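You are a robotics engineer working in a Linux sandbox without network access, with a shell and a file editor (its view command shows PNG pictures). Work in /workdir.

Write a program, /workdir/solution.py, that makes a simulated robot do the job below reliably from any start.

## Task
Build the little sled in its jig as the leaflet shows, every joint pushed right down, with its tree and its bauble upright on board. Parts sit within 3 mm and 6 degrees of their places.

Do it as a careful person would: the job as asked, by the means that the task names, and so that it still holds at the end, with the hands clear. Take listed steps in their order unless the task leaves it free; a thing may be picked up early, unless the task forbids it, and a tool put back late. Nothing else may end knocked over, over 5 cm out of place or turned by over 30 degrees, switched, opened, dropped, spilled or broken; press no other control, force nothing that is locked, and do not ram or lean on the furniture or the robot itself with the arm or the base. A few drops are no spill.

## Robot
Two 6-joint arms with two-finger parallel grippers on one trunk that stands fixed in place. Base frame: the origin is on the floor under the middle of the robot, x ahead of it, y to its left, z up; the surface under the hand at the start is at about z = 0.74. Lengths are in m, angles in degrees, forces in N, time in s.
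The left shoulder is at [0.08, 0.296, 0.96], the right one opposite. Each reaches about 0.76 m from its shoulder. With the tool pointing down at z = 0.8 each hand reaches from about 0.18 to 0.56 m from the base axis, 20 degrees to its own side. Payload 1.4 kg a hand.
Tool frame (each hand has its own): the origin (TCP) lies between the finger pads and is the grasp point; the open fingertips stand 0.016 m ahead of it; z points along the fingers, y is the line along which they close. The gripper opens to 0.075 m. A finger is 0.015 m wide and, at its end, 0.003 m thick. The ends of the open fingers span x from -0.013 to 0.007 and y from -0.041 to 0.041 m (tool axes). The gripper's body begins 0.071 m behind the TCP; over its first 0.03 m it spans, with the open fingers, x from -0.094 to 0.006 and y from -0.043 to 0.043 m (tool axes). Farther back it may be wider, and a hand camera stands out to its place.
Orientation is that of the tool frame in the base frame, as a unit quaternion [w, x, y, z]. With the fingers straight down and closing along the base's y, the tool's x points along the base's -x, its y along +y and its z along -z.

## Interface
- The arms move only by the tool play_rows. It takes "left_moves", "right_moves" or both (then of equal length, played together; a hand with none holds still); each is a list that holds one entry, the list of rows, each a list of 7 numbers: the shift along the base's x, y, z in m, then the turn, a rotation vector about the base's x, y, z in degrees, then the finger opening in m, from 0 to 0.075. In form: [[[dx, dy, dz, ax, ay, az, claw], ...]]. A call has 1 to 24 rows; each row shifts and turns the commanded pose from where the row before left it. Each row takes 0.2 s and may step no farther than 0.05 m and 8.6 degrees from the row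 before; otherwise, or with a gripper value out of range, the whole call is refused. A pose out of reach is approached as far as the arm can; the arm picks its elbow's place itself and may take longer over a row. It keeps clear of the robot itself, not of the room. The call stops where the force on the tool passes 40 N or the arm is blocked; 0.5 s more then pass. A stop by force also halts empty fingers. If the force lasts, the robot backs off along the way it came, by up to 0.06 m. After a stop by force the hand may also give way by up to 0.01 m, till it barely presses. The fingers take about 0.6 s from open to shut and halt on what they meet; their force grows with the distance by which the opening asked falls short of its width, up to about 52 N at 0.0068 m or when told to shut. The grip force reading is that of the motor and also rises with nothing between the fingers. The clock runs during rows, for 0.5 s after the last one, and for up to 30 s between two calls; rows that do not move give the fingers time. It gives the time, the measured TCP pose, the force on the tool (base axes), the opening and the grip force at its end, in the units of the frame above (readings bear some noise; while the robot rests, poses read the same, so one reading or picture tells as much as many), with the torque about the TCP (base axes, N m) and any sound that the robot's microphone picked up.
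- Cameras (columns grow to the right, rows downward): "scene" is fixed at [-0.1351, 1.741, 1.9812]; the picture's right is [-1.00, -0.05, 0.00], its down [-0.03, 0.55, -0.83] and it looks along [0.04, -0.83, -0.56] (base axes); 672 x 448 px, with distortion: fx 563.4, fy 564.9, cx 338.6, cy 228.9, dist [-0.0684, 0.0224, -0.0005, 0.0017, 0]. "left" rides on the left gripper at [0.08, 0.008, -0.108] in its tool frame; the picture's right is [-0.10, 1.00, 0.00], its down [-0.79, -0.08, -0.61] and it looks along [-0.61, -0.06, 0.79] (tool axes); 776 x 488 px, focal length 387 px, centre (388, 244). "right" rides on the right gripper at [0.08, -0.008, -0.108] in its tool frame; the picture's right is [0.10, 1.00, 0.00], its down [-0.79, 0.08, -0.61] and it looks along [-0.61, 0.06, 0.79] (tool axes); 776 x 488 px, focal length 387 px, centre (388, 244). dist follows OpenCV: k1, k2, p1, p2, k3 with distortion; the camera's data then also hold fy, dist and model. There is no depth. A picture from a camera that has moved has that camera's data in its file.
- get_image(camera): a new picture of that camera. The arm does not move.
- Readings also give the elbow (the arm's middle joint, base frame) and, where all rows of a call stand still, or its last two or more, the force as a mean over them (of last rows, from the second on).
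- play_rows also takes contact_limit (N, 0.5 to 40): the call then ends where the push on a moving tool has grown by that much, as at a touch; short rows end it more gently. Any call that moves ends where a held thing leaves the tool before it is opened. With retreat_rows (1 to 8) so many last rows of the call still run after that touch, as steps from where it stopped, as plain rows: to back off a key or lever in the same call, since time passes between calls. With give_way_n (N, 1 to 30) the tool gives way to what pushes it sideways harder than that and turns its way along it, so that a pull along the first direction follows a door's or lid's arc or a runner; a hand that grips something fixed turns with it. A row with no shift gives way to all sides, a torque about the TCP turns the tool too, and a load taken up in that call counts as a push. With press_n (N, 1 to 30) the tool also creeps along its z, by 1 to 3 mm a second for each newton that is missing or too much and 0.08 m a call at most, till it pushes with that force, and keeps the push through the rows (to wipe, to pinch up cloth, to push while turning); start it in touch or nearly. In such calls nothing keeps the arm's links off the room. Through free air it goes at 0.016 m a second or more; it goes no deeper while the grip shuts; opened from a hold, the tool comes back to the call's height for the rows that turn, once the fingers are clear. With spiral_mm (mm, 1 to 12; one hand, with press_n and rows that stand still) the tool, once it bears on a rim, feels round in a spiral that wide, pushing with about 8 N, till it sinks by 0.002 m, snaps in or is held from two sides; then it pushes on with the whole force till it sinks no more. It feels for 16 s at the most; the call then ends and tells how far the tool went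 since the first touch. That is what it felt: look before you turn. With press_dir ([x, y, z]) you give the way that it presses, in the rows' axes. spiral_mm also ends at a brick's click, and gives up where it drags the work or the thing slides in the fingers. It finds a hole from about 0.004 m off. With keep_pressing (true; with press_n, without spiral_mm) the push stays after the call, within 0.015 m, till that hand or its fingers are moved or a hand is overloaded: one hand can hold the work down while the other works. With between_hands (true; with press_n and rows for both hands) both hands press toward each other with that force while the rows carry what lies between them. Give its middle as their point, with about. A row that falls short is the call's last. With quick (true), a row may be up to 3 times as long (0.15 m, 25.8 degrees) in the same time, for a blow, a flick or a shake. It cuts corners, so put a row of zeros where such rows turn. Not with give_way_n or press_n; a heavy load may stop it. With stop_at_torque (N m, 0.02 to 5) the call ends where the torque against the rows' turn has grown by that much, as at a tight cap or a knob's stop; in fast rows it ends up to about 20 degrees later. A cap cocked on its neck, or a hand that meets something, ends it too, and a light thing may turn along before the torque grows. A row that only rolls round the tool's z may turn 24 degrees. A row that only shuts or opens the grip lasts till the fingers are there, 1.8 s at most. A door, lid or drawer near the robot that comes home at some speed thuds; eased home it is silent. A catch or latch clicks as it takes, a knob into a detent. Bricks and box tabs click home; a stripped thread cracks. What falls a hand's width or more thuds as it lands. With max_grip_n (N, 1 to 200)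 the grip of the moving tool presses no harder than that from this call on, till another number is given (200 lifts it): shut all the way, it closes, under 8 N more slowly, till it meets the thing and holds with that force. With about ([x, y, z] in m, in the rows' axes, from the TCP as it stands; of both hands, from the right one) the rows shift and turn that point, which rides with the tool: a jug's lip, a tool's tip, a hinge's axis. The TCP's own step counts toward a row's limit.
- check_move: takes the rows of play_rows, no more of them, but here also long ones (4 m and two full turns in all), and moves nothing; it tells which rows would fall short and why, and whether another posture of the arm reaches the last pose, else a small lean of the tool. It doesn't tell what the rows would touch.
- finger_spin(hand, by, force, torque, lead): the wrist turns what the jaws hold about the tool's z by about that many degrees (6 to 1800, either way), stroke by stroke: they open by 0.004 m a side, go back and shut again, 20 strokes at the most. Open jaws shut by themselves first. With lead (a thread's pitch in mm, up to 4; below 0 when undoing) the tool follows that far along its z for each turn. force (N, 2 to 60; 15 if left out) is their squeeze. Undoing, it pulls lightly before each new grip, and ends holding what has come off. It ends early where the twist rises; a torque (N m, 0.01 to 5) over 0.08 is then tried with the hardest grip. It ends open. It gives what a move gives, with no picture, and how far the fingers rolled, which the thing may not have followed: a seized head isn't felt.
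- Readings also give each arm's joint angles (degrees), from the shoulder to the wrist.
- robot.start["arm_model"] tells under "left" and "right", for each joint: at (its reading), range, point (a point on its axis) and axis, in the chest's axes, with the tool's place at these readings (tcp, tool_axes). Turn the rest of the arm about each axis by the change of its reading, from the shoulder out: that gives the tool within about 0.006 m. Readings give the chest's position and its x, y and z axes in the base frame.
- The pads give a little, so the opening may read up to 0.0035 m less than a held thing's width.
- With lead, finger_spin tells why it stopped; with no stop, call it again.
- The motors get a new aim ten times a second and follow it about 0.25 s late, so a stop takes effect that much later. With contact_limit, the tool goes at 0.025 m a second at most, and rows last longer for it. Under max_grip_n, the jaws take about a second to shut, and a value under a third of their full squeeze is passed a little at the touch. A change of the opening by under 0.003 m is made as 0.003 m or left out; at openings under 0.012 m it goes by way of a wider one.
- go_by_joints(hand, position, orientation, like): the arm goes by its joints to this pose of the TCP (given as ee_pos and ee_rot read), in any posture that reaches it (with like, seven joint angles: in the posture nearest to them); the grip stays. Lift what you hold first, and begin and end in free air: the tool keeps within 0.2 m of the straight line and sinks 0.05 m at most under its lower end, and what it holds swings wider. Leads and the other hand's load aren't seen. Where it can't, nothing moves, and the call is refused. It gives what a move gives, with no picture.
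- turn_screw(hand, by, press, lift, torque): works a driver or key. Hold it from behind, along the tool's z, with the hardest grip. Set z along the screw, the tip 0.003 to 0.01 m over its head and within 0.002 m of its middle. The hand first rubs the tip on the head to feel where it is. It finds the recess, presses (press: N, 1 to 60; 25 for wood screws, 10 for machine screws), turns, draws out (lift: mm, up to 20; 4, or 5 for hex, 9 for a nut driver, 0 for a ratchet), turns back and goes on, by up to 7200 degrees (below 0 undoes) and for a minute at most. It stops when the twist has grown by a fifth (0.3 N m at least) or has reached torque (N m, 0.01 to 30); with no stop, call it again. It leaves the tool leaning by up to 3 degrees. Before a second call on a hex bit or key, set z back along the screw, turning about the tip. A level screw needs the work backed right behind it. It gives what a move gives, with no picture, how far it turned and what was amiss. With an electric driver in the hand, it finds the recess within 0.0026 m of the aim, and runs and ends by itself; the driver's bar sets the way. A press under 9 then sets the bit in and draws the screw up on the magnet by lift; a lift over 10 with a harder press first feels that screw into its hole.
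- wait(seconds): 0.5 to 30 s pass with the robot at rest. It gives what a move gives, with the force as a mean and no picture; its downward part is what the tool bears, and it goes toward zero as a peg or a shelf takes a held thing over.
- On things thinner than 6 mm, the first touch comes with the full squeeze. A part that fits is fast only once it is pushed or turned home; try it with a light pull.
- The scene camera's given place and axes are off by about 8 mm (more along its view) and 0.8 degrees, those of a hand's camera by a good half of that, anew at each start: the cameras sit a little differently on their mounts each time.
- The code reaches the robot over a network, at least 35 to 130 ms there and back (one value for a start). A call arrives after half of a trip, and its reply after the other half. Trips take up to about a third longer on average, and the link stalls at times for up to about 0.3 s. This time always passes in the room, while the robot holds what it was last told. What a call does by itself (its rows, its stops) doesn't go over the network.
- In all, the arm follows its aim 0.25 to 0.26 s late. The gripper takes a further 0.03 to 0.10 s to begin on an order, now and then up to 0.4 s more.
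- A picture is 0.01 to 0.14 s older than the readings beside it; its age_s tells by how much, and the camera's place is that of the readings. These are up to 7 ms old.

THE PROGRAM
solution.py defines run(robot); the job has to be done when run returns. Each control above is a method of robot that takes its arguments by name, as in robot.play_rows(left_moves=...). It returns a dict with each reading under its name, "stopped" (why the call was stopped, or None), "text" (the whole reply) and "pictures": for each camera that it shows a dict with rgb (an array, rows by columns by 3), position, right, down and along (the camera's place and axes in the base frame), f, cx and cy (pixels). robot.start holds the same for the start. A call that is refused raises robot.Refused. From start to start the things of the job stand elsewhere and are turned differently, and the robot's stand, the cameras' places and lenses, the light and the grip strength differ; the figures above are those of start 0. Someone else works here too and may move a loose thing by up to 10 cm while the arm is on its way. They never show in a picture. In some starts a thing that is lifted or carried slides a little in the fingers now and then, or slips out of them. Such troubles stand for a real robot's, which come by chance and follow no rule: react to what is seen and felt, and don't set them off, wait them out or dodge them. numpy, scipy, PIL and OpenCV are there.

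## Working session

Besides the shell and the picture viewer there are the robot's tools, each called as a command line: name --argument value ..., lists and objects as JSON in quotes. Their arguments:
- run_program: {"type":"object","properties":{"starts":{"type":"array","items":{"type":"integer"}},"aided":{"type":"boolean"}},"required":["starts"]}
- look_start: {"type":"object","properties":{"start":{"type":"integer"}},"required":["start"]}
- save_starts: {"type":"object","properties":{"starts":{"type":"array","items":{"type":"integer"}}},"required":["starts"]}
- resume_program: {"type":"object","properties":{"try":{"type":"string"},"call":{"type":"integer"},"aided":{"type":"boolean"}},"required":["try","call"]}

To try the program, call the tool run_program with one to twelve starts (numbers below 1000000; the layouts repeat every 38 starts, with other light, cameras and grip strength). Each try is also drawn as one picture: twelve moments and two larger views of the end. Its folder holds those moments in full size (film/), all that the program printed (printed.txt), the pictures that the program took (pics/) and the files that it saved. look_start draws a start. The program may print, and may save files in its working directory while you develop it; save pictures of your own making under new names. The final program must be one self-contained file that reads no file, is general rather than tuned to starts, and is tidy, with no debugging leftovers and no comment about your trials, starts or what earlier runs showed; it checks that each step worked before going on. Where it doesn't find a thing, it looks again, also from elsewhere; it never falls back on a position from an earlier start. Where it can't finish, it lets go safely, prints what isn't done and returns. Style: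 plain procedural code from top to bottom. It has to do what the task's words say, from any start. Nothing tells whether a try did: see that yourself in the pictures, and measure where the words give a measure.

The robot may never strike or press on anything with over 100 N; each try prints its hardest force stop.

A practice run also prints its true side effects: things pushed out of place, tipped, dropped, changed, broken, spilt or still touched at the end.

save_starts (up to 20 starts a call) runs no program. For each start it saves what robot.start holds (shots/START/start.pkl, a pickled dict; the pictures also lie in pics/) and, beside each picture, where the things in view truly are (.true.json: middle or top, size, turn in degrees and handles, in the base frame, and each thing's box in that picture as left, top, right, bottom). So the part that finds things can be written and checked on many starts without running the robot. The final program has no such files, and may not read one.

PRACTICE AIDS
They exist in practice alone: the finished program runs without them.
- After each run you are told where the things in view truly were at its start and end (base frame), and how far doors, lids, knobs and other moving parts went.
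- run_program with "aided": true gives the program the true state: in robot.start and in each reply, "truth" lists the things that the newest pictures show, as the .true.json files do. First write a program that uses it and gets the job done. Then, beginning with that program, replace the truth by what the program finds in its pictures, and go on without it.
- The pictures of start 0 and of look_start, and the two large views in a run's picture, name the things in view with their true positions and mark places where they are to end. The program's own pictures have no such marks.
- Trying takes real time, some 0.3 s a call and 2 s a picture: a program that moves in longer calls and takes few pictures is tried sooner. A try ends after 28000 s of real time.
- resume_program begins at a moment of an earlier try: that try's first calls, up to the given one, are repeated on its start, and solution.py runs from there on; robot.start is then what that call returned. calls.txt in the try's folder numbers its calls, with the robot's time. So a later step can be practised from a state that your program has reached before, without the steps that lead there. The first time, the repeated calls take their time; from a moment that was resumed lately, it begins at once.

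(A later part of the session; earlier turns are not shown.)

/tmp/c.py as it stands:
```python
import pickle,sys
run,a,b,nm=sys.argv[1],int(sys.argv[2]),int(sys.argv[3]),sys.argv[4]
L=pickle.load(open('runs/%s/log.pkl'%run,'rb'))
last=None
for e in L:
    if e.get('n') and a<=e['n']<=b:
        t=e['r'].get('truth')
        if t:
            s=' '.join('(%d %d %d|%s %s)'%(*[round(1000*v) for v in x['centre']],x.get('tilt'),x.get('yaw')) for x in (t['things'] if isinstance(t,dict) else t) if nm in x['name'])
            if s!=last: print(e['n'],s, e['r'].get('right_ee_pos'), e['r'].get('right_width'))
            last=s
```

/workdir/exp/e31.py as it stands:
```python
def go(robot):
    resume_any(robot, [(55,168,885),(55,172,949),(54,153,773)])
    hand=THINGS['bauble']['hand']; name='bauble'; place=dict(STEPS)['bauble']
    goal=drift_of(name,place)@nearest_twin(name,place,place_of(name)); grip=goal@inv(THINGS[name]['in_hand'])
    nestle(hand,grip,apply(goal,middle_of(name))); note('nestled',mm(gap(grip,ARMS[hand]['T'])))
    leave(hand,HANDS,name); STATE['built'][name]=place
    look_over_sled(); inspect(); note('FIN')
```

resume_program --try "054_start153" --call 773 --aided true

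```text
start 153: the program crashed; ended at 832 s after 1 calls; force stops 0; side effects: sledge bauble is still touched; picture: runs/060_start153/film.png
truly, at the start (base frame, m): sled runner middle [0.353, 0.245, 0.778], turned -85.0 degrees; sled runner middle [0.357, 0.201, 0.778], turned -85.0 degrees; cross bearer middle [0.539, 0.221, 0.756], turned -65.0 degrees; cross bearer middle [0.23, 0.1, 0.756], turned 26.0 degrees; backrest middle [0.421, 0.334, 0.784], turned -85.0 degrees; narrow slat middle [0.31, -0.069, 0.756], turned -76.0 degrees; narrow slat middle [0.339, -0.185, 0.756], turned -76.0 degrees; wide slat middle [0.325, -0.127, 0.756], turned -76.0 degrees; tow bar middle [0.575, -0.181, 0.748], turned -63.0 degrees; small bauble middle [0.587, -0.064, 0.772], turned 120.0 degrees; mini yarn tree middle [0.476, -0.264, 0.75], turned 160.0 degrees; slat rest middle [0.325, -0.127, 0.746], turned -76.0 degrees; slotted rack middle [0.36, 0.286, 0.745], turned -85.0 degrees; ornament rack middle [0.477, -0.136, 0.748], turned -91.0 degrees; green mailer left inner wall middle [0.325, -0.376, 0.741], turned to -0.0 degrees (shut 90.0, open 0.0); clear dome middle [0.337, 0.58, 0.777], turned -90.0 degrees
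truly, at the end (base frame, m): sled runner middle [0.407, 0.12, 0.782], turned -90.0 degrees; sled runner middle [0.406, 0.04, 0.782], turned -90.0 degrees; cross bearer middle [0.472, 0.08, 0.795], turned -90.0 degrees; cross bearer middle [0.367, 0.08, 0.794], turned -90.0 degrees; backrest middle [0.509, 0.08, 0.819], turned -90.0 degrees; narrow slat middle [0.419, 0.038, 0.803], turned -90.0 degrees; narrow slat middle [0.419, 0.122, 0.804], turned -90.0 degrees; wide slat middle [0.419, 0.08, 0.803], turned -90.0 degrees; tow bar middle [0.304, 0.081, 0.805], turned -90.0 degrees; small bauble middle [0.438, 0.081, 0.837], turned 120.0 degrees; mini yarn tree middle [0.391, 0.08, 0.834], turned -14.0 degrees; slotted rack middle [0.36, 0.286, 0.745], turned -85.0 degrees; ornament rack middle [0.477, -0.136, 0.748], turned -91.0 degrees; slat rest middle [0.325, -0.127, 0.746], turned -76.0 degrees; leaflet middle [0.731, 0.08, 0.873], turned -90.0 degrees; clear dome middle [0.337, 0.58, 0.777], turned -90.0 degrees
truly, parts that move: green mailer left inner wall turns from 90 (shut) to 0 (open) degrees: -0 at the start, -0 to -0 on the way, -0 at the end; green mailer left front ear turns from 90 (shut) to 0 (open) degrees: -0 at the start, -0 to -0 on the way, -0 at the end; green mailer front wall turns from 90 (shut) to 0 (open) degrees: -0 at the start, -0 to -0 on the way, -0 at the end
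resumed (54, 153) 773 miss 0.0011
Traceback (most recent call last):
  File "solution.py", line 2407, in run
    try: go(robot)
         ~~^^^^^^^
  File "solution.py", line 2476, in go
    nestle(hand,grip,apply(goal,middle_of(name))); note('nestled',mm(gap(grip,ARMS[hand]['T'])))
    ~~~~~~^^^^^^^^^^^^^^^^^^^^^^^^^^^^^^^^^^^^^^^
  File "solution.py", line 1927, in nestle
    stirs = np.array(arc(0, 0, 1, 0, 720, 16)) * np.linspace(2.2, 0.8, 17)[:, None]
            ~~~~~~~~~~~~~~~~~~~~~~~~~~~~~~~~~~~^~~~~~~~~~~~~~~~~~~~~~~~~~~~~~~~~~~~
ValueError: operands could not be broadcast together with shapes (16,2) (17,1)
```

```bash
cd /workdir; sed -i 's/arc(0, 0, 1, 0, 720, 16)) \* np/arc(0, 0, 1, 0, 720, 17)) * np/' src/p8_hands.py; python3 build.py dev/aid.py exp/e31.py
```

```text
2478 lines
undefined: []
unused: 
```

resume_program --try "055_start168" --call 885 --aided true

```text
start 168: the program ran to its end; ended at 941 s after 16 calls; force stops 0; side effects: none; picture: runs/061_start168/film.png
truly, at the start (base frame, m): sled runner middle [0.448, 0.308, 0.778], turned -88.0 degrees; sled runner middle [0.449, 0.263, 0.778], turned -88.0 degrees; cross bearer middle [0.302, 0.091, 0.756], turned 134.0 degrees; cross bearer middle [0.528, 0.212, 0.756], turned 8.0 degrees; backrest middle [0.519, 0.393, 0.784], turned -88.0 degrees; narrow slat middle [0.348, -0.059, 0.756], turned -69.0 degrees; narrow slat middle [0.39, -0.171, 0.756], turned -69.0 degrees; wide slat middle [0.369, -0.115, 0.756], turned -69.0 degrees; tow bar middle [0.623, 0.016, 0.748], turned 88.0 degrees; small bauble middle [0.589, -0.096, 0.772], turned 43.0 degrees; mini yarn tree middle [0.525, -0.174, 0.777], turned -89.0 degrees; slat rest middle [0.369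, -0.115, 0.746], turned -69.0 degrees; ornament rack middle [0.522, -0.07, 0.748], turned -90.0 degrees; clear dome middle [0.387, 0.63, 0.777], turned -90.0 degrees; green mailer left inner wall middle [0.375, -0.326, 0.741], turned to -0.0 degrees (shut 90.0, open 0.0); green mailer left wall top middle [0.375, -0.36, 0.741], turned to -0.0 degrees (shut 90.0, open 0.0)
truly, at the end (base frame, m): sled runner middle [0.457, 0.169, 0.782], turned -90.0 degrees; sled runner middle [0.457, 0.09, 0.782], turned -90.0 degrees; cross bearer middle [0.418, 0.13, 0.794], turned 90.0 degrees; cross bearer middle [0.523, 0.13, 0.794], turned 90.0 degrees; backrest middle [0.559, 0.129, 0.818], turned -90.0 degrees; narrow slat middle [0.47, 0.088, 0.803], turned -90.0 degrees; narrow slat middle [0.47, 0.172, 0.803], turned -90.0 degrees; wide slat middle [0.47, 0.129, 0.803], turned -90.0 degrees; tow bar middle [0.355, 0.13, 0.804], turned 90.0 degrees; small bauble middle [0.49, 0.129, 0.835], turned 42.0 degrees; mini yarn tree middle [0.442, 0.129, 0.834], turned -111.0 degrees; ornament rack middle [0.522, -0.07, 0.748], turned -90.0 degrees; slat rest middle [0.369, -0.115, 0.746], turned -69.0 degrees; slotted rack middle [0.456, 0.348, 0.745], turned -88.0 degrees; leaflet middle [0.781, 0.13, 0.873], turned -90.0 degrees; green mailer left inner wall middle [0.375, -0.326, 0.741], turned to -0.0 degrees (shut 90.0, open 0.0)
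truly, parts that move: green mailer left inner wall turns from 90 (shut) to 0 (open) degrees: -0 at the start, -0 to -0 on the way, -0 at the end; green mailer left wall top turns from 90 (shut) to 0 (open) degrees: -0 at the start, -0 to -0 on the way, -0 at the end; green mailer left outer wall turns from 90 (shut) to 0 (open) degrees: -0 at the start, -0 to -0 on the way, -0 at the end; green mailer left back ear turns from 90 (shut) to 0 (open) degrees: 0 at the start, 0 to 0 on the way, 0 at the end; green mailer left front ear turns from 90 (shut) to 0 (open) degrees: -0 at the start, -0 to -0 on the way, -0 at the end; green mailer front wall turns from 90 (shut) to 0 (open) degrees: -0 at the start, -0 to -0 on the way, -0 at the end
resumed (55, 168) 885 miss 0.0004
```

resume_program --try "054_start153" --call 773 --aided true

```text
start 153: the program ran to its end; ended at 858 s after 14 calls; force stops 0; side effects: none; picture: runs/062_start153/film.png
truly, at the start (base frame, m): sled runner middle [0.353, 0.245, 0.778], turned -85.0 degrees; sled runner middle [0.357, 0.201, 0.778], turned -85.0 degrees; cross bearer middle [0.539, 0.221, 0.756], turned -65.0 degrees; cross bearer middle [0.23, 0.1, 0.756], turned 26.0 degrees; backrest middle [0.421, 0.334, 0.784], turned -85.0 degrees; narrow slat middle [0.31, -0.069, 0.756], turned -76.0 degrees; narrow slat middle [0.339, -0.185, 0.756], turned -76.0 degrees; wide slat middle [0.325, -0.127, 0.756], turned -76.0 degrees; tow bar middle [0.575, -0.181, 0.748], turned -63.0 degrees; small bauble middle [0.587, -0.064, 0.772], turned 120.0 degrees; mini yarn tree middle [0.476, -0.264, 0.75], turned 160.0 degrees; slat rest middle [0.325, -0.127, 0.746], turned -76.0 degrees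; slotted rack middle [0.36, 0.286, 0.745], turned -85.0 degrees; ornament rack middle [0.477, -0.136, 0.748], turned -91.0 degrees; green mailer left inner wall middle [0.325, -0.376, 0.741], turned to -0.0 degrees (shut 90.0, open 0.0); clear dome middle [0.337, 0.58, 0.777], turned -90.0 degrees
truly, at the end (base frame, m): sled runner middle [0.407, 0.12, 0.782], turned -90.0 degrees; sled runner middle [0.407, 0.04, 0.782], turned -90.0 degrees; cross bearer middle [0.472, 0.08, 0.795], turned -90.0 degrees; cross bearer middle [0.367, 0.08, 0.794], turned -90.0 degrees; backrest middle [0.509, 0.08, 0.819], turned -90.0 degrees; narrow slat middle [0.419, 0.038, 0.803], turned -90.0 degrees; narrow slat middle [0.419, 0.122, 0.804], turned -90.0 degrees; wide slat middle [0.419, 0.08, 0.803], turned -90.0 degrees; tow bar middle [0.304, 0.081, 0.805], turned -90.0 degrees; small bauble middle [0.439, 0.08, 0.836], turned 120.0 degrees; mini yarn tree middle [0.391, 0.08, 0.834], turned -14.0 degrees; slat rest middle [0.325, -0.127, 0.746], turned -76.0 degrees; slotted rack middle [0.36, 0.286, 0.745], turned -85.0 degrees; ornament rack middle [0.477, -0.136, 0.748], turned -91.0 degrees; leaflet middle [0.731, 0.08, 0.873], turned -90.0 degrees; green mailer left inner wall middle [0.325, -0.376, 0.741], turned to -0.0 degrees (shut 90.0, open 0.0)
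truly, parts that move: green mailer left inner wall turns from 90 (shut) to 0 (open) degrees: -0 at the start, -0 to -0 on the way, -0 at the end; green mailer left wall top turns from 90 (shut) to 0 (open) degrees: -0 at the start, -0 to -0 on the way, -0 at the end; green mailer left outer wall turns from 90 (shut) to 0 (open) degrees: -0 at the start, -0 to -0 on the way, -0 at the end; green mailer left front ear turns from 90 (shut) to 0 (open) degrees: -0 at the start, -0 to -0 on the way, -0 at the end
resumed (54, 153) 773 miss 0.0011
```

```bash
cd /workdir; for r in $(ls -d runs/06[12]_*); do echo $r; grep nestled $r/notes.txt; grep -o "be([^)]*)" $r/notes.txt; python3 /tmp/c.py ${r:5} 0 2000 bauble; done
```

```text
runs/061_start168
887 nestled [0.6 0.8 0.6 0.0 -0.0 -0.3]
be(0.7 -0.5 0.1 -0.1 0.5 0.0|0.3)
be(-0.0 -1.0 -0.5|0)
1 (491 129 836|1 43.0) [0.4894, 0.1317, 0.8352] 0.044
887 (490 129 835|0 42.0) [0.4882, 0.1322, 0.8346] 0.044
runs/062_start153
775 nestled [3.2 0.4 0.7 0.1 -0.3 -0.3]
be(-0.1 0.1 0.2 1.8 -0.2 -0.0|0.3)
be(-1.0 0.0 0.5|0)
1 (438 81 837|1 120.0) [0.4358, 0.0822, 0.8351] 0.0439
775 (439 80 836|0 120.0) [0.4376, 0.0807, 0.8336] 0.0439
```

```bash
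cd /workdir && ls && cat build.py && wc -l src/*.py && cat exp/e8.py && cat dev/aid.py
```

```text
build.py
dev
exp
pics
runs
shots
solution.py
src
src_v10
src_v11
src_v12
src_v13
src_v14
src_v8
src_v9
start0
tab.py
tab2.py
import sys,glob
parts=sorted(glob.glob('/workdir/src/p*.py'))
s=''.join(open(p).read() if i==0 else '\n'+open(p).read() for i,p in enumerate(parts))
for extra in sys.argv[1:]: s+='\n'+open(extra).read()
open('/workdir/solution.py','w').write(s)
compile(s,'solution.py','exec'); print(len(s.splitlines()),'lines')

import dis,builtins,types
code=compile(s,'solution.py','exec'); used=set(); made=set(dir(builtins))
def walk(c,top):
    for i in dis.get_instructions(c):
        if i.opname in('LOAD_GLOBAL','LOAD_NAME'): used.add(i.argval)
        if i.opname in('STORE_NAME','STORE_GLOBAL'): made.add(i.argval)
    for k in c.co_consts:
        if isinstance(k,types.CodeType): walk(k,False)
walk(code,True)
print('undefined:',sorted(used-made)); print('unused:',sorted(made-used-set(dir(builtins))) if len(sys.argv)==1 else '')
   312 src/p1_shapes.py
   256 src/p2_vision.py
   247 src/p3_arms.py
   164 src/p4_routes.py
   201 src/p5_grasps.py
   291 src/p6_find.py
   161 src/p7_survey.py
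   460 src/p8_hands.py
   220 src/p9_job.py
  2312 total
def go(robot):
    set_up(robot); STATE['built'] = {}; t0 = time.time()
    survey(); note('survey', round(time.time() - t0), 'jig', mm(twist_of(inv(STATE['base'])))[[0,1,5]], 'missing', [n for k in list(PARTS)+['leaflet','rack','slat rest','ornament rack'] for n in names_of(k) if n not in THINGS])
    left = build(); clear_hands()
    note('FIN', left, round(time.time() - t0))

# ================= development aids (not in the final program)
import pickle, time
LOG = []
np.set_printoptions(suppress=True, linewidth=170)
def mm(v): v=np.array(v,float); return np.r_[v[:3]*1000, v[3:]].round(2)
class Rec:
    def __init__(s, r): s.r = r; s.start = r.start; s.Refused = r.Refused; s.n = 0; s.truth = {}; LOG.append(dict(call='start', r={k: v for k, v in r.start.items() if k != 'pictures'}))
    def __getattr__(s, name):
        f = getattr(s.r, name)
        def g(**kw):
            r = f(**kw); s.n += 1
            LOG.append(dict(call=name, kw=kw, n=s.n, r={k: v for k, v in r.items() if k != 'pictures'}))
            if 'truth' in r: s.last_truth = r['truth']
            return r
        return g
def dump(): pickle.dump(LOG, open('log.pkl', 'wb')); open('notes.txt', 'w').write('\n'.join(NOTES) + '\n')
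NOTES = []
def note(*a):
    f = lambda x: '[' + ' '.join('%.1f' % v for v in x) + ']' if isinstance(x, np.ndarray) else '%.3g' % x if isinstance(x, float) else str(x)
    NOTES.append('%d ' % getattr(STATE.get('robot'), 'n', 0) + ' '.join(map(f, a)))
KIND = {'sled runner': ('runner', (-12.9, 0, 33.6)), 'cross bearer': ('bearer', (0, 0, 16)), 'backrest': ('backrest', (0, 0, 40)), 'narrow slat': ('narrow slat', (0, 0, 3)),
        'wide slat': ('wide slat', (0, 0, 3)), 'tow bar': ('tow bar', (0, 0, 0)), 'small bauble': ('bauble', (0, 0, 9.5)), 'mini yarn tree': ('tree', (0, 0, 37.5)), 'slotted rack': ('rack', (0, 0, 5.5))}
def truth_poses(truth):
    out = []
    for t in (truth['things'] if isinstance(truth, dict) else truth):
        if t['name'] in KIND:
            kind, c = KIND[t['name']]
            out.append((kind, pose(t['centre'], turn(z=t['yaw'] + 90)) @ at(*-np.array(c, float)), t))
    return out
def aided_world(robot):
    P = truth_poses(robot.start['truth'])
    back = [T for k, T, t in P if k == 'backrest'][0]
    J = back @ at(-52.9, -261, -4)
    STATE['base'] = inv(J)
    take_readings(robot.start)
    add_thing('jig', 'jig', np.eye(4), spread(0, 0))
    count = {}
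    for k, T, t in P:
        count[k] = count.get(k, 0) + 1
        name = k + (' %d' % count[k] if k in ('runner', 'bearer', 'narrow slat') else '')
        add_thing(name, k, STATE['base'] @ T, spread(3, 1, 0.5, 0.5))
def overlay(view, name=None, names=None, crop=None, zoom=1):
    im = np.ascontiguousarray(np.clip(view['rgb'][..., ::-1] * 1.25, 0, 255).astype('u1'))
    im = cv2.resize(im, None, fx=zoom, fy=zoom, interpolation=cv2.INTER_CUBIC)
    C = inv(camera_of(view))
    scene = {n: (t['shape'], C @ place_of(n)) for n, t in THINGS.items()}
    for n in (names or scene):
        P, _, _ = visible_edges(view, *scene[n], [scene[m] for m in scene if m != n])
        for u, v in (pixels(view, P) + .5) * zoom: im[int(v), int(u)] = (0, 255, 0) if not THINGS[n]['hand'] else (255, 255, 0)
    P, _, _ = visible_edges(view, finger_shape(view['width']), inv(ARMS[view['hand']]['camera']), masked=False)
    for u, v in (pixels(view, P) + .5) * zoom: im[int(v), int(u)] = (0, 255, 255)
    if crop: im = im[crop[1] * zoom:crop[3] * zoom, crop[0] * zoom:crop[2] * zoom]
    im = im[::-1, ::-1]
    if name: cv2.imwrite(name, im)
    return im
DOWN = np.diag([-1.0, 1, -1])
def tool(x, y, z, yaw=0, pitch=0, roll=0): return pose(np.array([x, y, z]) * MM, turn(z=yaw) @ turn(y=-pitch) @ turn(x=roll) @ DOWN)
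def snap():
    LOG.append(dict(call='snap', arms={h: dict(a) for h, a in ARMS.items()}, base=STATE['base'], things={n: {k: v for k, v in t.items() if k != 'shape'} for n, t in THINGS.items()}, state={'built': dict(STATE.get('built', {}))}))
_look = look
def look(hand):
    snap(); v = _look(hand); LOG.append(dict(call='view', view={k: x for k, x in v.items() if k not in ('smooth', 'plain', 'free', 'rgb')}, jpg=cv2.imencode('.jpg', v['rgb'], [cv2.IMWRITE_JPEG_QUALITY, 96])[1])); return v
def view_pose(h, target, az, el, dist, off=19):
    d = turn(z=az) @ turn(y=el) @ np.array([1., 0, 0])
    R = turn(z=az) @ turn(y=-(90 - el + off - 37.6)) @ DOWN
    return pose(np.array(target) * MM - d * dist * MM - R @ ARMS[h]['camera'][:3, 3], R)
def run_dir(run):
    import glob
    return sorted(glob.glob('/workdir/runs/' + ('%03d_*' % run if isinstance(run, int) else '%03d_start%d' % run)))[0]
def resume(robot, run, index=-1):
    import glob
    L = pickle.load(open(run_dir(run) + '/log.pkl', 'rb'))
    if index > 0: L = L[:[i for i, e in enumerate(L) if e.get('n') == index + 1][0]]; index = -1
    s = [e for e in L if e['call'] == 'snap'][index]
    SHAPES.update(make_shapes()); STATE.update(robot=robot, base=s['base']); STATE.update(s.get('state', {}))
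    ARMS.update({h: dict(a) for h, a in s['arms'].items()})
    for n, t in s['things'].items(): THINGS[n] = {**t, 'shape': SHAPES[t['kind']]}
    for e in L[max(i for i, e in enumerate(L) if e is s):]:
        for h in HANDS:
            for row in e.get('kw', {}).get(h + '_moves', [[]])[0]:
                A = ARMS[h]['aim']; ARMS[h]['aim'] = pose(A[:3, 3] + row[:3], turn(*row[3:6]) @ A[:3, :3]); ARMS[h]['claw'] = row[6]
    take_readings(robot.wait(seconds=0.5))
def run(robot):
    robot = Rec(robot)
    try: go(robot)
    finally: snap(); dump()

def keep(tag):
    snap()
    cv2.imwrite(tag.replace(' ', '_') + '.jpg', np.hstack([overlay(v) for v in STATE['latest']]))

def frame_state(hands, point, name, tag):
    arm = ARMS[THINGS[name]['hand'] or 'left']
    keepb = (arm['bias'].copy(), arm['covariance'].copy(), arm['T'].copy())
    arm['covariance'] = arm['covariance'] + np.diag(np.r_[[0.001 ** 2] * 3, np.zeros(24)])
    d = {n: spread(1.5, 2) for n in STATE['built']}
    if THINGS[name]['hand']: d[name] = IN_HAND / 2
    observe(hands, point, d, WIDE[1:])
    out = []
    for n in sorted(set(STATE['built']) | {name}):
        T = place_of(n); k = THINGS[n]['kind']
        P = STATE['built'].get(n, STATE.get('place'))
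        e = mm(gap(nearest_twin(k, P, T), T)).round(1); out.append('%s%s(%s)' % (n[0], n[-1], ' '.join('%.1f' % x for x in e[:6])))
    print('    ', tag, ' '.join(out))
    arm['bias'], arm['covariance'], arm['T'] = keepb

def resume_any(robot, options):
    """options: (run, start, global call). Picks the one whose last readings match."""
    r = robot.wait(seconds=0.5); best = None
    for run, start, n in options:
        L = pickle.load(open(run_dir((run, start)) + '/log.pkl', 'rb'))
        cut = [i for i, e in enumerate(L) if e.get('n') == n][0]
        while cut + 1 < len(L) and L[cut + 1]['call'] in ('view',): cut += 1
        nxt = [e for e in L[cut + 1:] if e['call'] == 'snap']
        L = L[:cut + 1]
        last = [e for e in L if 'left_ee_pos' in e.get('r', {})][-1]['r']
        d = sum(norm(np.subtract(last[h + '_ee_pos'], r[h + '_ee_pos'])) for h in HANDS)
        if best is None or d < best[0]: best = (d, L, n, (run, start), nxt)
    d, L, n, key, nxt = best
    s = [e for e in L if e['call'] == 'snap'][-1]
    SHAPES.update(make_shapes()); STATE.update(robot=robot, base=s['base']); STATE.update(s.get('state', {}))
    ARMS.update({h: dict(a) for h, a in s['arms'].items()})
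    for name, t in s['things'].items(): THINGS[name] = {**t, 'shape': SHAPES[t['kind']]}
    for e in L[max(i for i, e in enumerate(L) if e is s):]:
        for h in HANDS:
            for row in e.get('kw', {}).get(h + '_moves', [[]])[0]:
                A = ARMS[h]['aim']; ARMS[h]['aim'] = pose(A[:3, 3] + row[:3], turn(*row[3:6]) @ A[:3, :3]); ARMS[h]['claw'] = row[6]
    take_readings(r); robot.n = n + 1
    root = L[0].get('root', key); LOG[0]['root'] = root
    STATE['views'] = old_views(root); STATE['covered'] = covered_ground(STATE['views'])
    print('resumed', key, n, 'miss %.4f' % d)
def old_views(run, count=14):
    import glob
    L = pickle.load(open(run_dir(run) + '/log.pkl', 'rb')); out = []
    for e in [e for e in L if e['call'] == 'view'][:count]:
        v = dict(e['view']); v['rgb'] = cv2.imdecode(e['jpg'], 1); v.update(softened(v['rgb'])); mask_fingers(v); out.append(expect(v))
    return out
def note_truth():
    t = getattr(STATE.get('robot'), '__dict__', {}).get('last_truth')
    if not t: return
    out = []
    for kind, T, x in truth_poses(t):
        J = inv(STATE['base']); B = STATE['base'] if abs(heading(J[:, 0])) > 3 else pose(-(np.round((J[:3, 3] - (0.02, 0.03, 0)) / 0.05) * 0.05 + (0.02, 0.03, 0)))
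        c = apply(B, x['centre']); c[2] = x['centre'][2] - TABLE
        for k, place in STEPS:
            d = (c - apply(place, np.array(KIND[x['name']][1]) * MM)) / MM
            if k == kind and norm(d) < 25: out.append('%s(%.1f %.1f %.1f|%s)' % (kind[0] + kind[-1], *d, x.get('tilt')))
    note('true', *out)
```

```bash
cd /workdir && cp -r src src_v15 && python3 build.py dev/aid.py exp/e8.py && cat src/p9_job.py
```

```text
2476 lines
undefined: []
unused: 

# ---------------------------------------------------------------- the job

STEPS = [("runner", at(0, -GAUGE, 8)), ("runner", at(0, GAUGE, 8)), ("bearer", at(POST, 0, 38)), ("bearer", at(-POST, 0, 38)),
         ("wide slat", at(0, 0, 60)), ("narrow slat", at(0, -PEG, 60)), ("narrow slat", at(0, PEG, 60)),
         ("backrest", at(BACK_POST, 0, 38)), ("tow bar", at(FORK, 0, 64)), ("tree", at(TREE_HOLE, 0, 56)),
         ("bauble", at(BAUBLE_HOLE, 0, 86))]
CARRIED_BY = {"bearer": ("runner", Y * GAUGE), "backrest": ("runner", Y * GAUGE), "tow bar": ("runner", Y * GAUGE),
              "wide slat": ("bearer", X * POST), "narrow slat": ("bearer", X * POST),
              "tree": ("wide slat", X * 10), "bauble": ("wide slat", X * 10)}


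def drift_of(kind, place):
    """How the joints for a part stand off their drawn places, as a level move of the world."""
    if kind not in CARRIED_BY:
        return at(-2.5)
    carrier, half = CARRIED_BY[kind]
    joints, moved = place[:3, 3] + UP * 0.01 + np.array([half, -half]) * MM, []
    for joint in joints:
        name = min((n for n in STATE["built"] if THINGS[n]["kind"] == carrier), key=lambda n: norm(STATE["built"][n][:3, 3] - joint))
        drawn = nearest_twin(carrier, STATE["built"][name], THINGS[name]["T"])
        moved.append(apply(THINGS[name]["T"] @ inv(drawn), joint))
    R = turn(z=np.clip(heading(moved[0] - moved[1]) - heading(half), -0.7, 0.7))
    return pose((np.mean(moved, 0) - R @ joints.mean(0)) * (1, 1, 0) - X * 2.3 * MM * (kind == "bearer" and len(STATE["built"]) == 2), R)


def drawn_place(name):
    return nearest_twin(THINGS[name]["kind"], STATE["built"][name], THINGS[name]["T"])


def shun(kind, move, dislike):
    """Adds a cost to the grasps that are like one that failed."""
    grasps, failed = grasps_of(kind)[0], twins(kind, at()) @ move["grasp"]
    like = ((grasps[:, :3, 2] @ failed[:, :3, 2].T > 0.97) & (grasps[:, :3, 1] @ failed[:, :3, 1].T > 0.9)
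            & (cdist(grasps[:, :3, 3], failed[:, :3, 3]) < 0.015)).any(1)
    dislike.reshape(2, -1)[HANDS.index(move["hand"])] += 5 * like


def goals_for(kind, place):
    return [(place, 0)] + [(place @ pose(R=turn(y=a)), 3.5 - 0.35 * a) for a in (-5, -10, -15, -20) if kind == "backrest"]


def make_way(name):
    """Moves a loose part that keeps the fingers from this one. Returns whether there was one to move."""
    loose = [n for n in THINGS if THINGS[n]["kind"] in PARTS and n != name and n not in STATE["built"]]
    loose.sort(key=lambda n: norm(THINGS[n]["T"][:3, 3] - THINGS[name]["T"][:3, 3]))
    return any(grasp_cost(name, n) < grasp_cost(name) - 1 and move_aside(n) for n in loose[:3])


def move_aside(name):
    return bring(name, THINGS[name]["kind"], dict(STEPS)[THINGS[name]["kind"]], aside=True)


def bring(name, kind, place, aside=False):
    """Brings a part into its place, or only aside, whatever happens to it on the way. Returns whether it got there."""
    dislike, match = np.zeros(2 * len(grasps_of(kind)[0])), MATCH[kind]
    if name not in THINGS:
        search(name, kind, place[:3, 3])
    for _ in range(9):
        if kind == "bauble" and name in THINGS and search(name, kind, THINGS[name]["T"][:3, 3]):
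            note("cap", mm(twist_of(THINGS[name]["T"])))
            if THINGS[name]["T"][2, 2] > np.cos(np.radians(5)) and THINGS[name]["T"][2, 3] < 0.05:
                THINGS[name]["T"] = pose(THINGS[name]["T"][:3, 3])
        move = name in THINGS and plan_move(name, goals_for(kind, place), dislike, False if aside else None)
        note(name, "plan", move and (move["hand"], move["final"], "%.1f" % move["cost"], "%.0f" % (move["width"] / MM)), move and mm(twist_of(move["to"] @ move["grasp"] @ pose(R=DOWNWARD))))
        if not move and name in THINGS and not aside and make_way(name):
            continue
        if not move:
            return False
        hand, goal_now = move["hand"], lambda: (drift_of(kind, place) if move["final"] else at()) @ move["to"]
        trouble = grasp(name, move, match) or lift(hand) or put(name, move, goal_now)
        if trouble == "not in":
            note("TROUBLE", trouble)
            trouble = put(name, move, goal_now)
        if not trouble and (aside or move["final"]):
            STATE["built"].update({} if aside else {name: place})
            return True
        if trouble: note("TROUBLE", trouble)
        if trouble and ARMS[hand]["holds"] and holding(hand):
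            shun(kind, move, dislike)
            set_aside(hand, name, move["from"])
        if ARMS[hand]["holds"] and holding(hand):
            return False
        if ARMS[hand]["holds"] or trouble in ("moved", "missed"):
            last = place_of(name) if ARMS[hand]["holds"] else move["from"]
            ARMS[hand]["holds"] = None
            if search(name, kind, apply(last, middle_of(kind))):
                match -= 0.1 * alike(kind, THINGS[name]["T"], move["from"], 3 * MM)
            note("SEARCH", name in THINGS and mm(gap(last, THINGS[name]["T"])))
        if trouble in ("no way", "blocked", "missed"):
            shun(kind, move, dislike)
    return False


def inspect():
    """Measures the sled. Returns the built parts that are not seen in their places, and those that don't sit right."""
    shares, gone, amiss = observe(HANDS, UP * 0.05, {}, WIDE[1:]), [], []
    if "bauble" in STATE["built"]:
        find_cap(STATE["latest"], 30)
        shares["bauble"] = colour_score(SHAPES["bauble"], THINGS["bauble"]["T"][None], STATE["latest"], 100)[0]
    for name in STATE["built"]:
        kind, T, drawn = THINGS[name]["kind"], THINGS[name]["T"], drawn_place(name)
        offset, half = gap(drawn, T), CARRIED_BY.get(kind, (None, X * 80))[1]
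        height = offset[2] / MM + abs(turn(*offset[3:]) @ half)[2] * (kind != "bauble")
        astray = norm(apply(T, middle_of(kind)) - apply(drawn, middle_of(kind))) / MM * (kind != "bauble")
        slant = np.degrees(np.arccos(min(T[:3, 2] @ drawn[:3, 2], 1))) * (kind != "tow bar")
        if kind == "bearer" and "wide slat" in STATE["built"]:
            continue
        if shares[name] < MATCH[kind] - 0.15:
            gone.append(name)
        elif height > 2.1 or astray > 2.4 or slant > (3.7 if kind == "bauble" else 4.5):
            amiss.append(name)
    note("sled", *["%s%s(%s|%.1f)" % (n[0], n[-1], " ".join("%.1f" % x for x in mm(gap(drawn_place(n), THINGS[n]["T"]))), shares[n]) for n in STATE["built"]])
    note_truth()
    if gone or amiss: note("FAULT", gone, amiss)
    return gone, amiss


def look_over_sled():
    """Puts the hands where they see the sled from either side."""
    for hand, side in zip(HANDS, (-35, 35)):
        other, middle = other_than(hand), UP * 0.05
        busy = arm_balls(other, posture_for(other, parking_pose(other)) if hand == HANDS[0] else None)
        bearing = heading(middle - apply(STATE["base"], SHOULDERS[hand])) + side / 2
        set_fingers(hand, CLAW_ROOM)
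        any(travel(hand, T, hand == HANDS[0]) for T in islice(viewpoints(hand, middle, bearing, 42, busy), 3))


def press_again(name):
    """Takes hold of a built part where it is and drives it home."""
    place = STATE["built"].pop(name)
    move = not (name == "backrest" and poke_home(name, place)) and plan_move(name, [(place, 0)], 0, True)
    note(name, "again", move and (move["hand"], "%.1f" % move["cost"]))
    if move and not grasp(name, move, 0):
        grip = ARMS[move["hand"]]["T"]
        seat(move["hand"], watch(move["hand"], place[:3, 3], [grip, shifted(grip, UP * HOVER)]), name, move["to"])
    STATE["built"][name] = place


def came_off(name):
    """Looks for a built part that is not seen in its place. Returns whether it lies somewhere else."""
    drawn, thing, place = drawn_place(name), THINGS.pop(name), STATE["built"].pop(name)
    kind, views = thing["kind"], [study(view) for view in STATE["latest"]]
    if not enter(name, kind, guess_among(name, kind, views, drawn[None], 4 * MM, 1, spread(3, 3, 4, 5), spread(3, 3))):
        search(name, kind, place[:3, 3])
    away = not alike(kind, THINGS.setdefault(name, thing)["T"], drawn, 0.015)
    STATE["built"].update({} if away else {name: place})
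    return away


def mend(closely):
    """Checks the sled and puts right what is wrong with it. Returns the parts that stay wrong."""
    if not closely and not any(inspect()):
        return []
    for tries_left in range(2 + 2 * closely, -1, -1):
        look_over_sled()
        gone, amiss = inspect()
        keep("sled %d %d" % (len(STATE["built"]), tries_left))
        if not gone + amiss or not tries_left:
            return gone + amiss
        kinds = {THINGS[name]["kind"]: name for name in STATE["built"]}
        carriers = [CARRIED_BY[kind][0] for kind in kinds if kind in CARRIED_BY]
        name = (gone + amiss)[0]
        kind, place = THINGS[name]["kind"], STATE["built"][name]
        if name in gone and kind not in carriers and came_off(name) or kind == "bauble":
            STATE["built"].pop(name, None)
            if not bring(name, kind, place):
                return [name]
        elif kind in carriers and kind != "wide slat":
            press_again(kinds.get("wide slat", kinds["bearer"]))
        else:
            press_again(name)


def hemmed_in():
    """The parts that the growing sled would put out of reach."""
    steps = [(name, place) for name, (_, place) in zip((n for kind in PARTS for n in names_of(kind)), STEPS) if name in THINGS]
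    before, names = {name: (THINGS[name]["T"], grasp_cost(name)) for name, _ in steps}, []
    for name, place in steps:
        names += [name] * bool(grasp_cost(name) > before[name][1] + MOVE_COST)
        THINGS[name]["T"] = place
    for name, (T, _) in before.items():
        THINGS[name]["T"] = T
    return names


def build():
    """Goes through the leaflet's steps. Returns what is left undone."""
    for name in hemmed_in() if not STATE["built"] else ():
        move_aside(name)
    for number, (kind, place) in enumerate(STEPS):
        if number < len(STATE["built"]): continue
        left = [name for name in names_of(kind) if name not in STATE["built"]]
        left.sort(key=lambda name: norm(THINGS[name]["T"][:3, 3] - place[:3, 3]) if name in THINGS else np.inf)
        if not bring(left[0], kind, place):
            return [f"{kind} not fitted" for kind, _ in STEPS[number:]]
        keep(left[0] + " end")
        wrong = mend(number == len(STEPS) - 1)
        if len(STATE["built"]) <= number:
            return [f"{name} came off" for name in wrong] + [f"{kind} not fitted" for kind, _ in STEPS[number + 1:]]
    return [f"{name} does not sit right" for name in wrong]


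def clear_hands():
    for hand in HANDS:
        if ARMS[hand]["holds"]:
            glide(hand, shifted(ARMS[hand]["T"], -UP * 0.25), contact_limit=8)
            let_go(hand)
    for hand in HANDS:
        travel(hand, parking_pose(hand))


def run(robot):
    set_up(robot)
    try:
        undone = build() if survey() else ["the jig was not found, so nothing is built"]
    except robot.Refused as refusal:
        undone = [f"a move was refused ({refusal})"] + [f"{kind} not fitted" for kind, _ in STEPS[len(STATE["built"]):]]
    clear_hands()
    print("Not done: " + "; ".join(undone) if undone else "The sled is built.")
```

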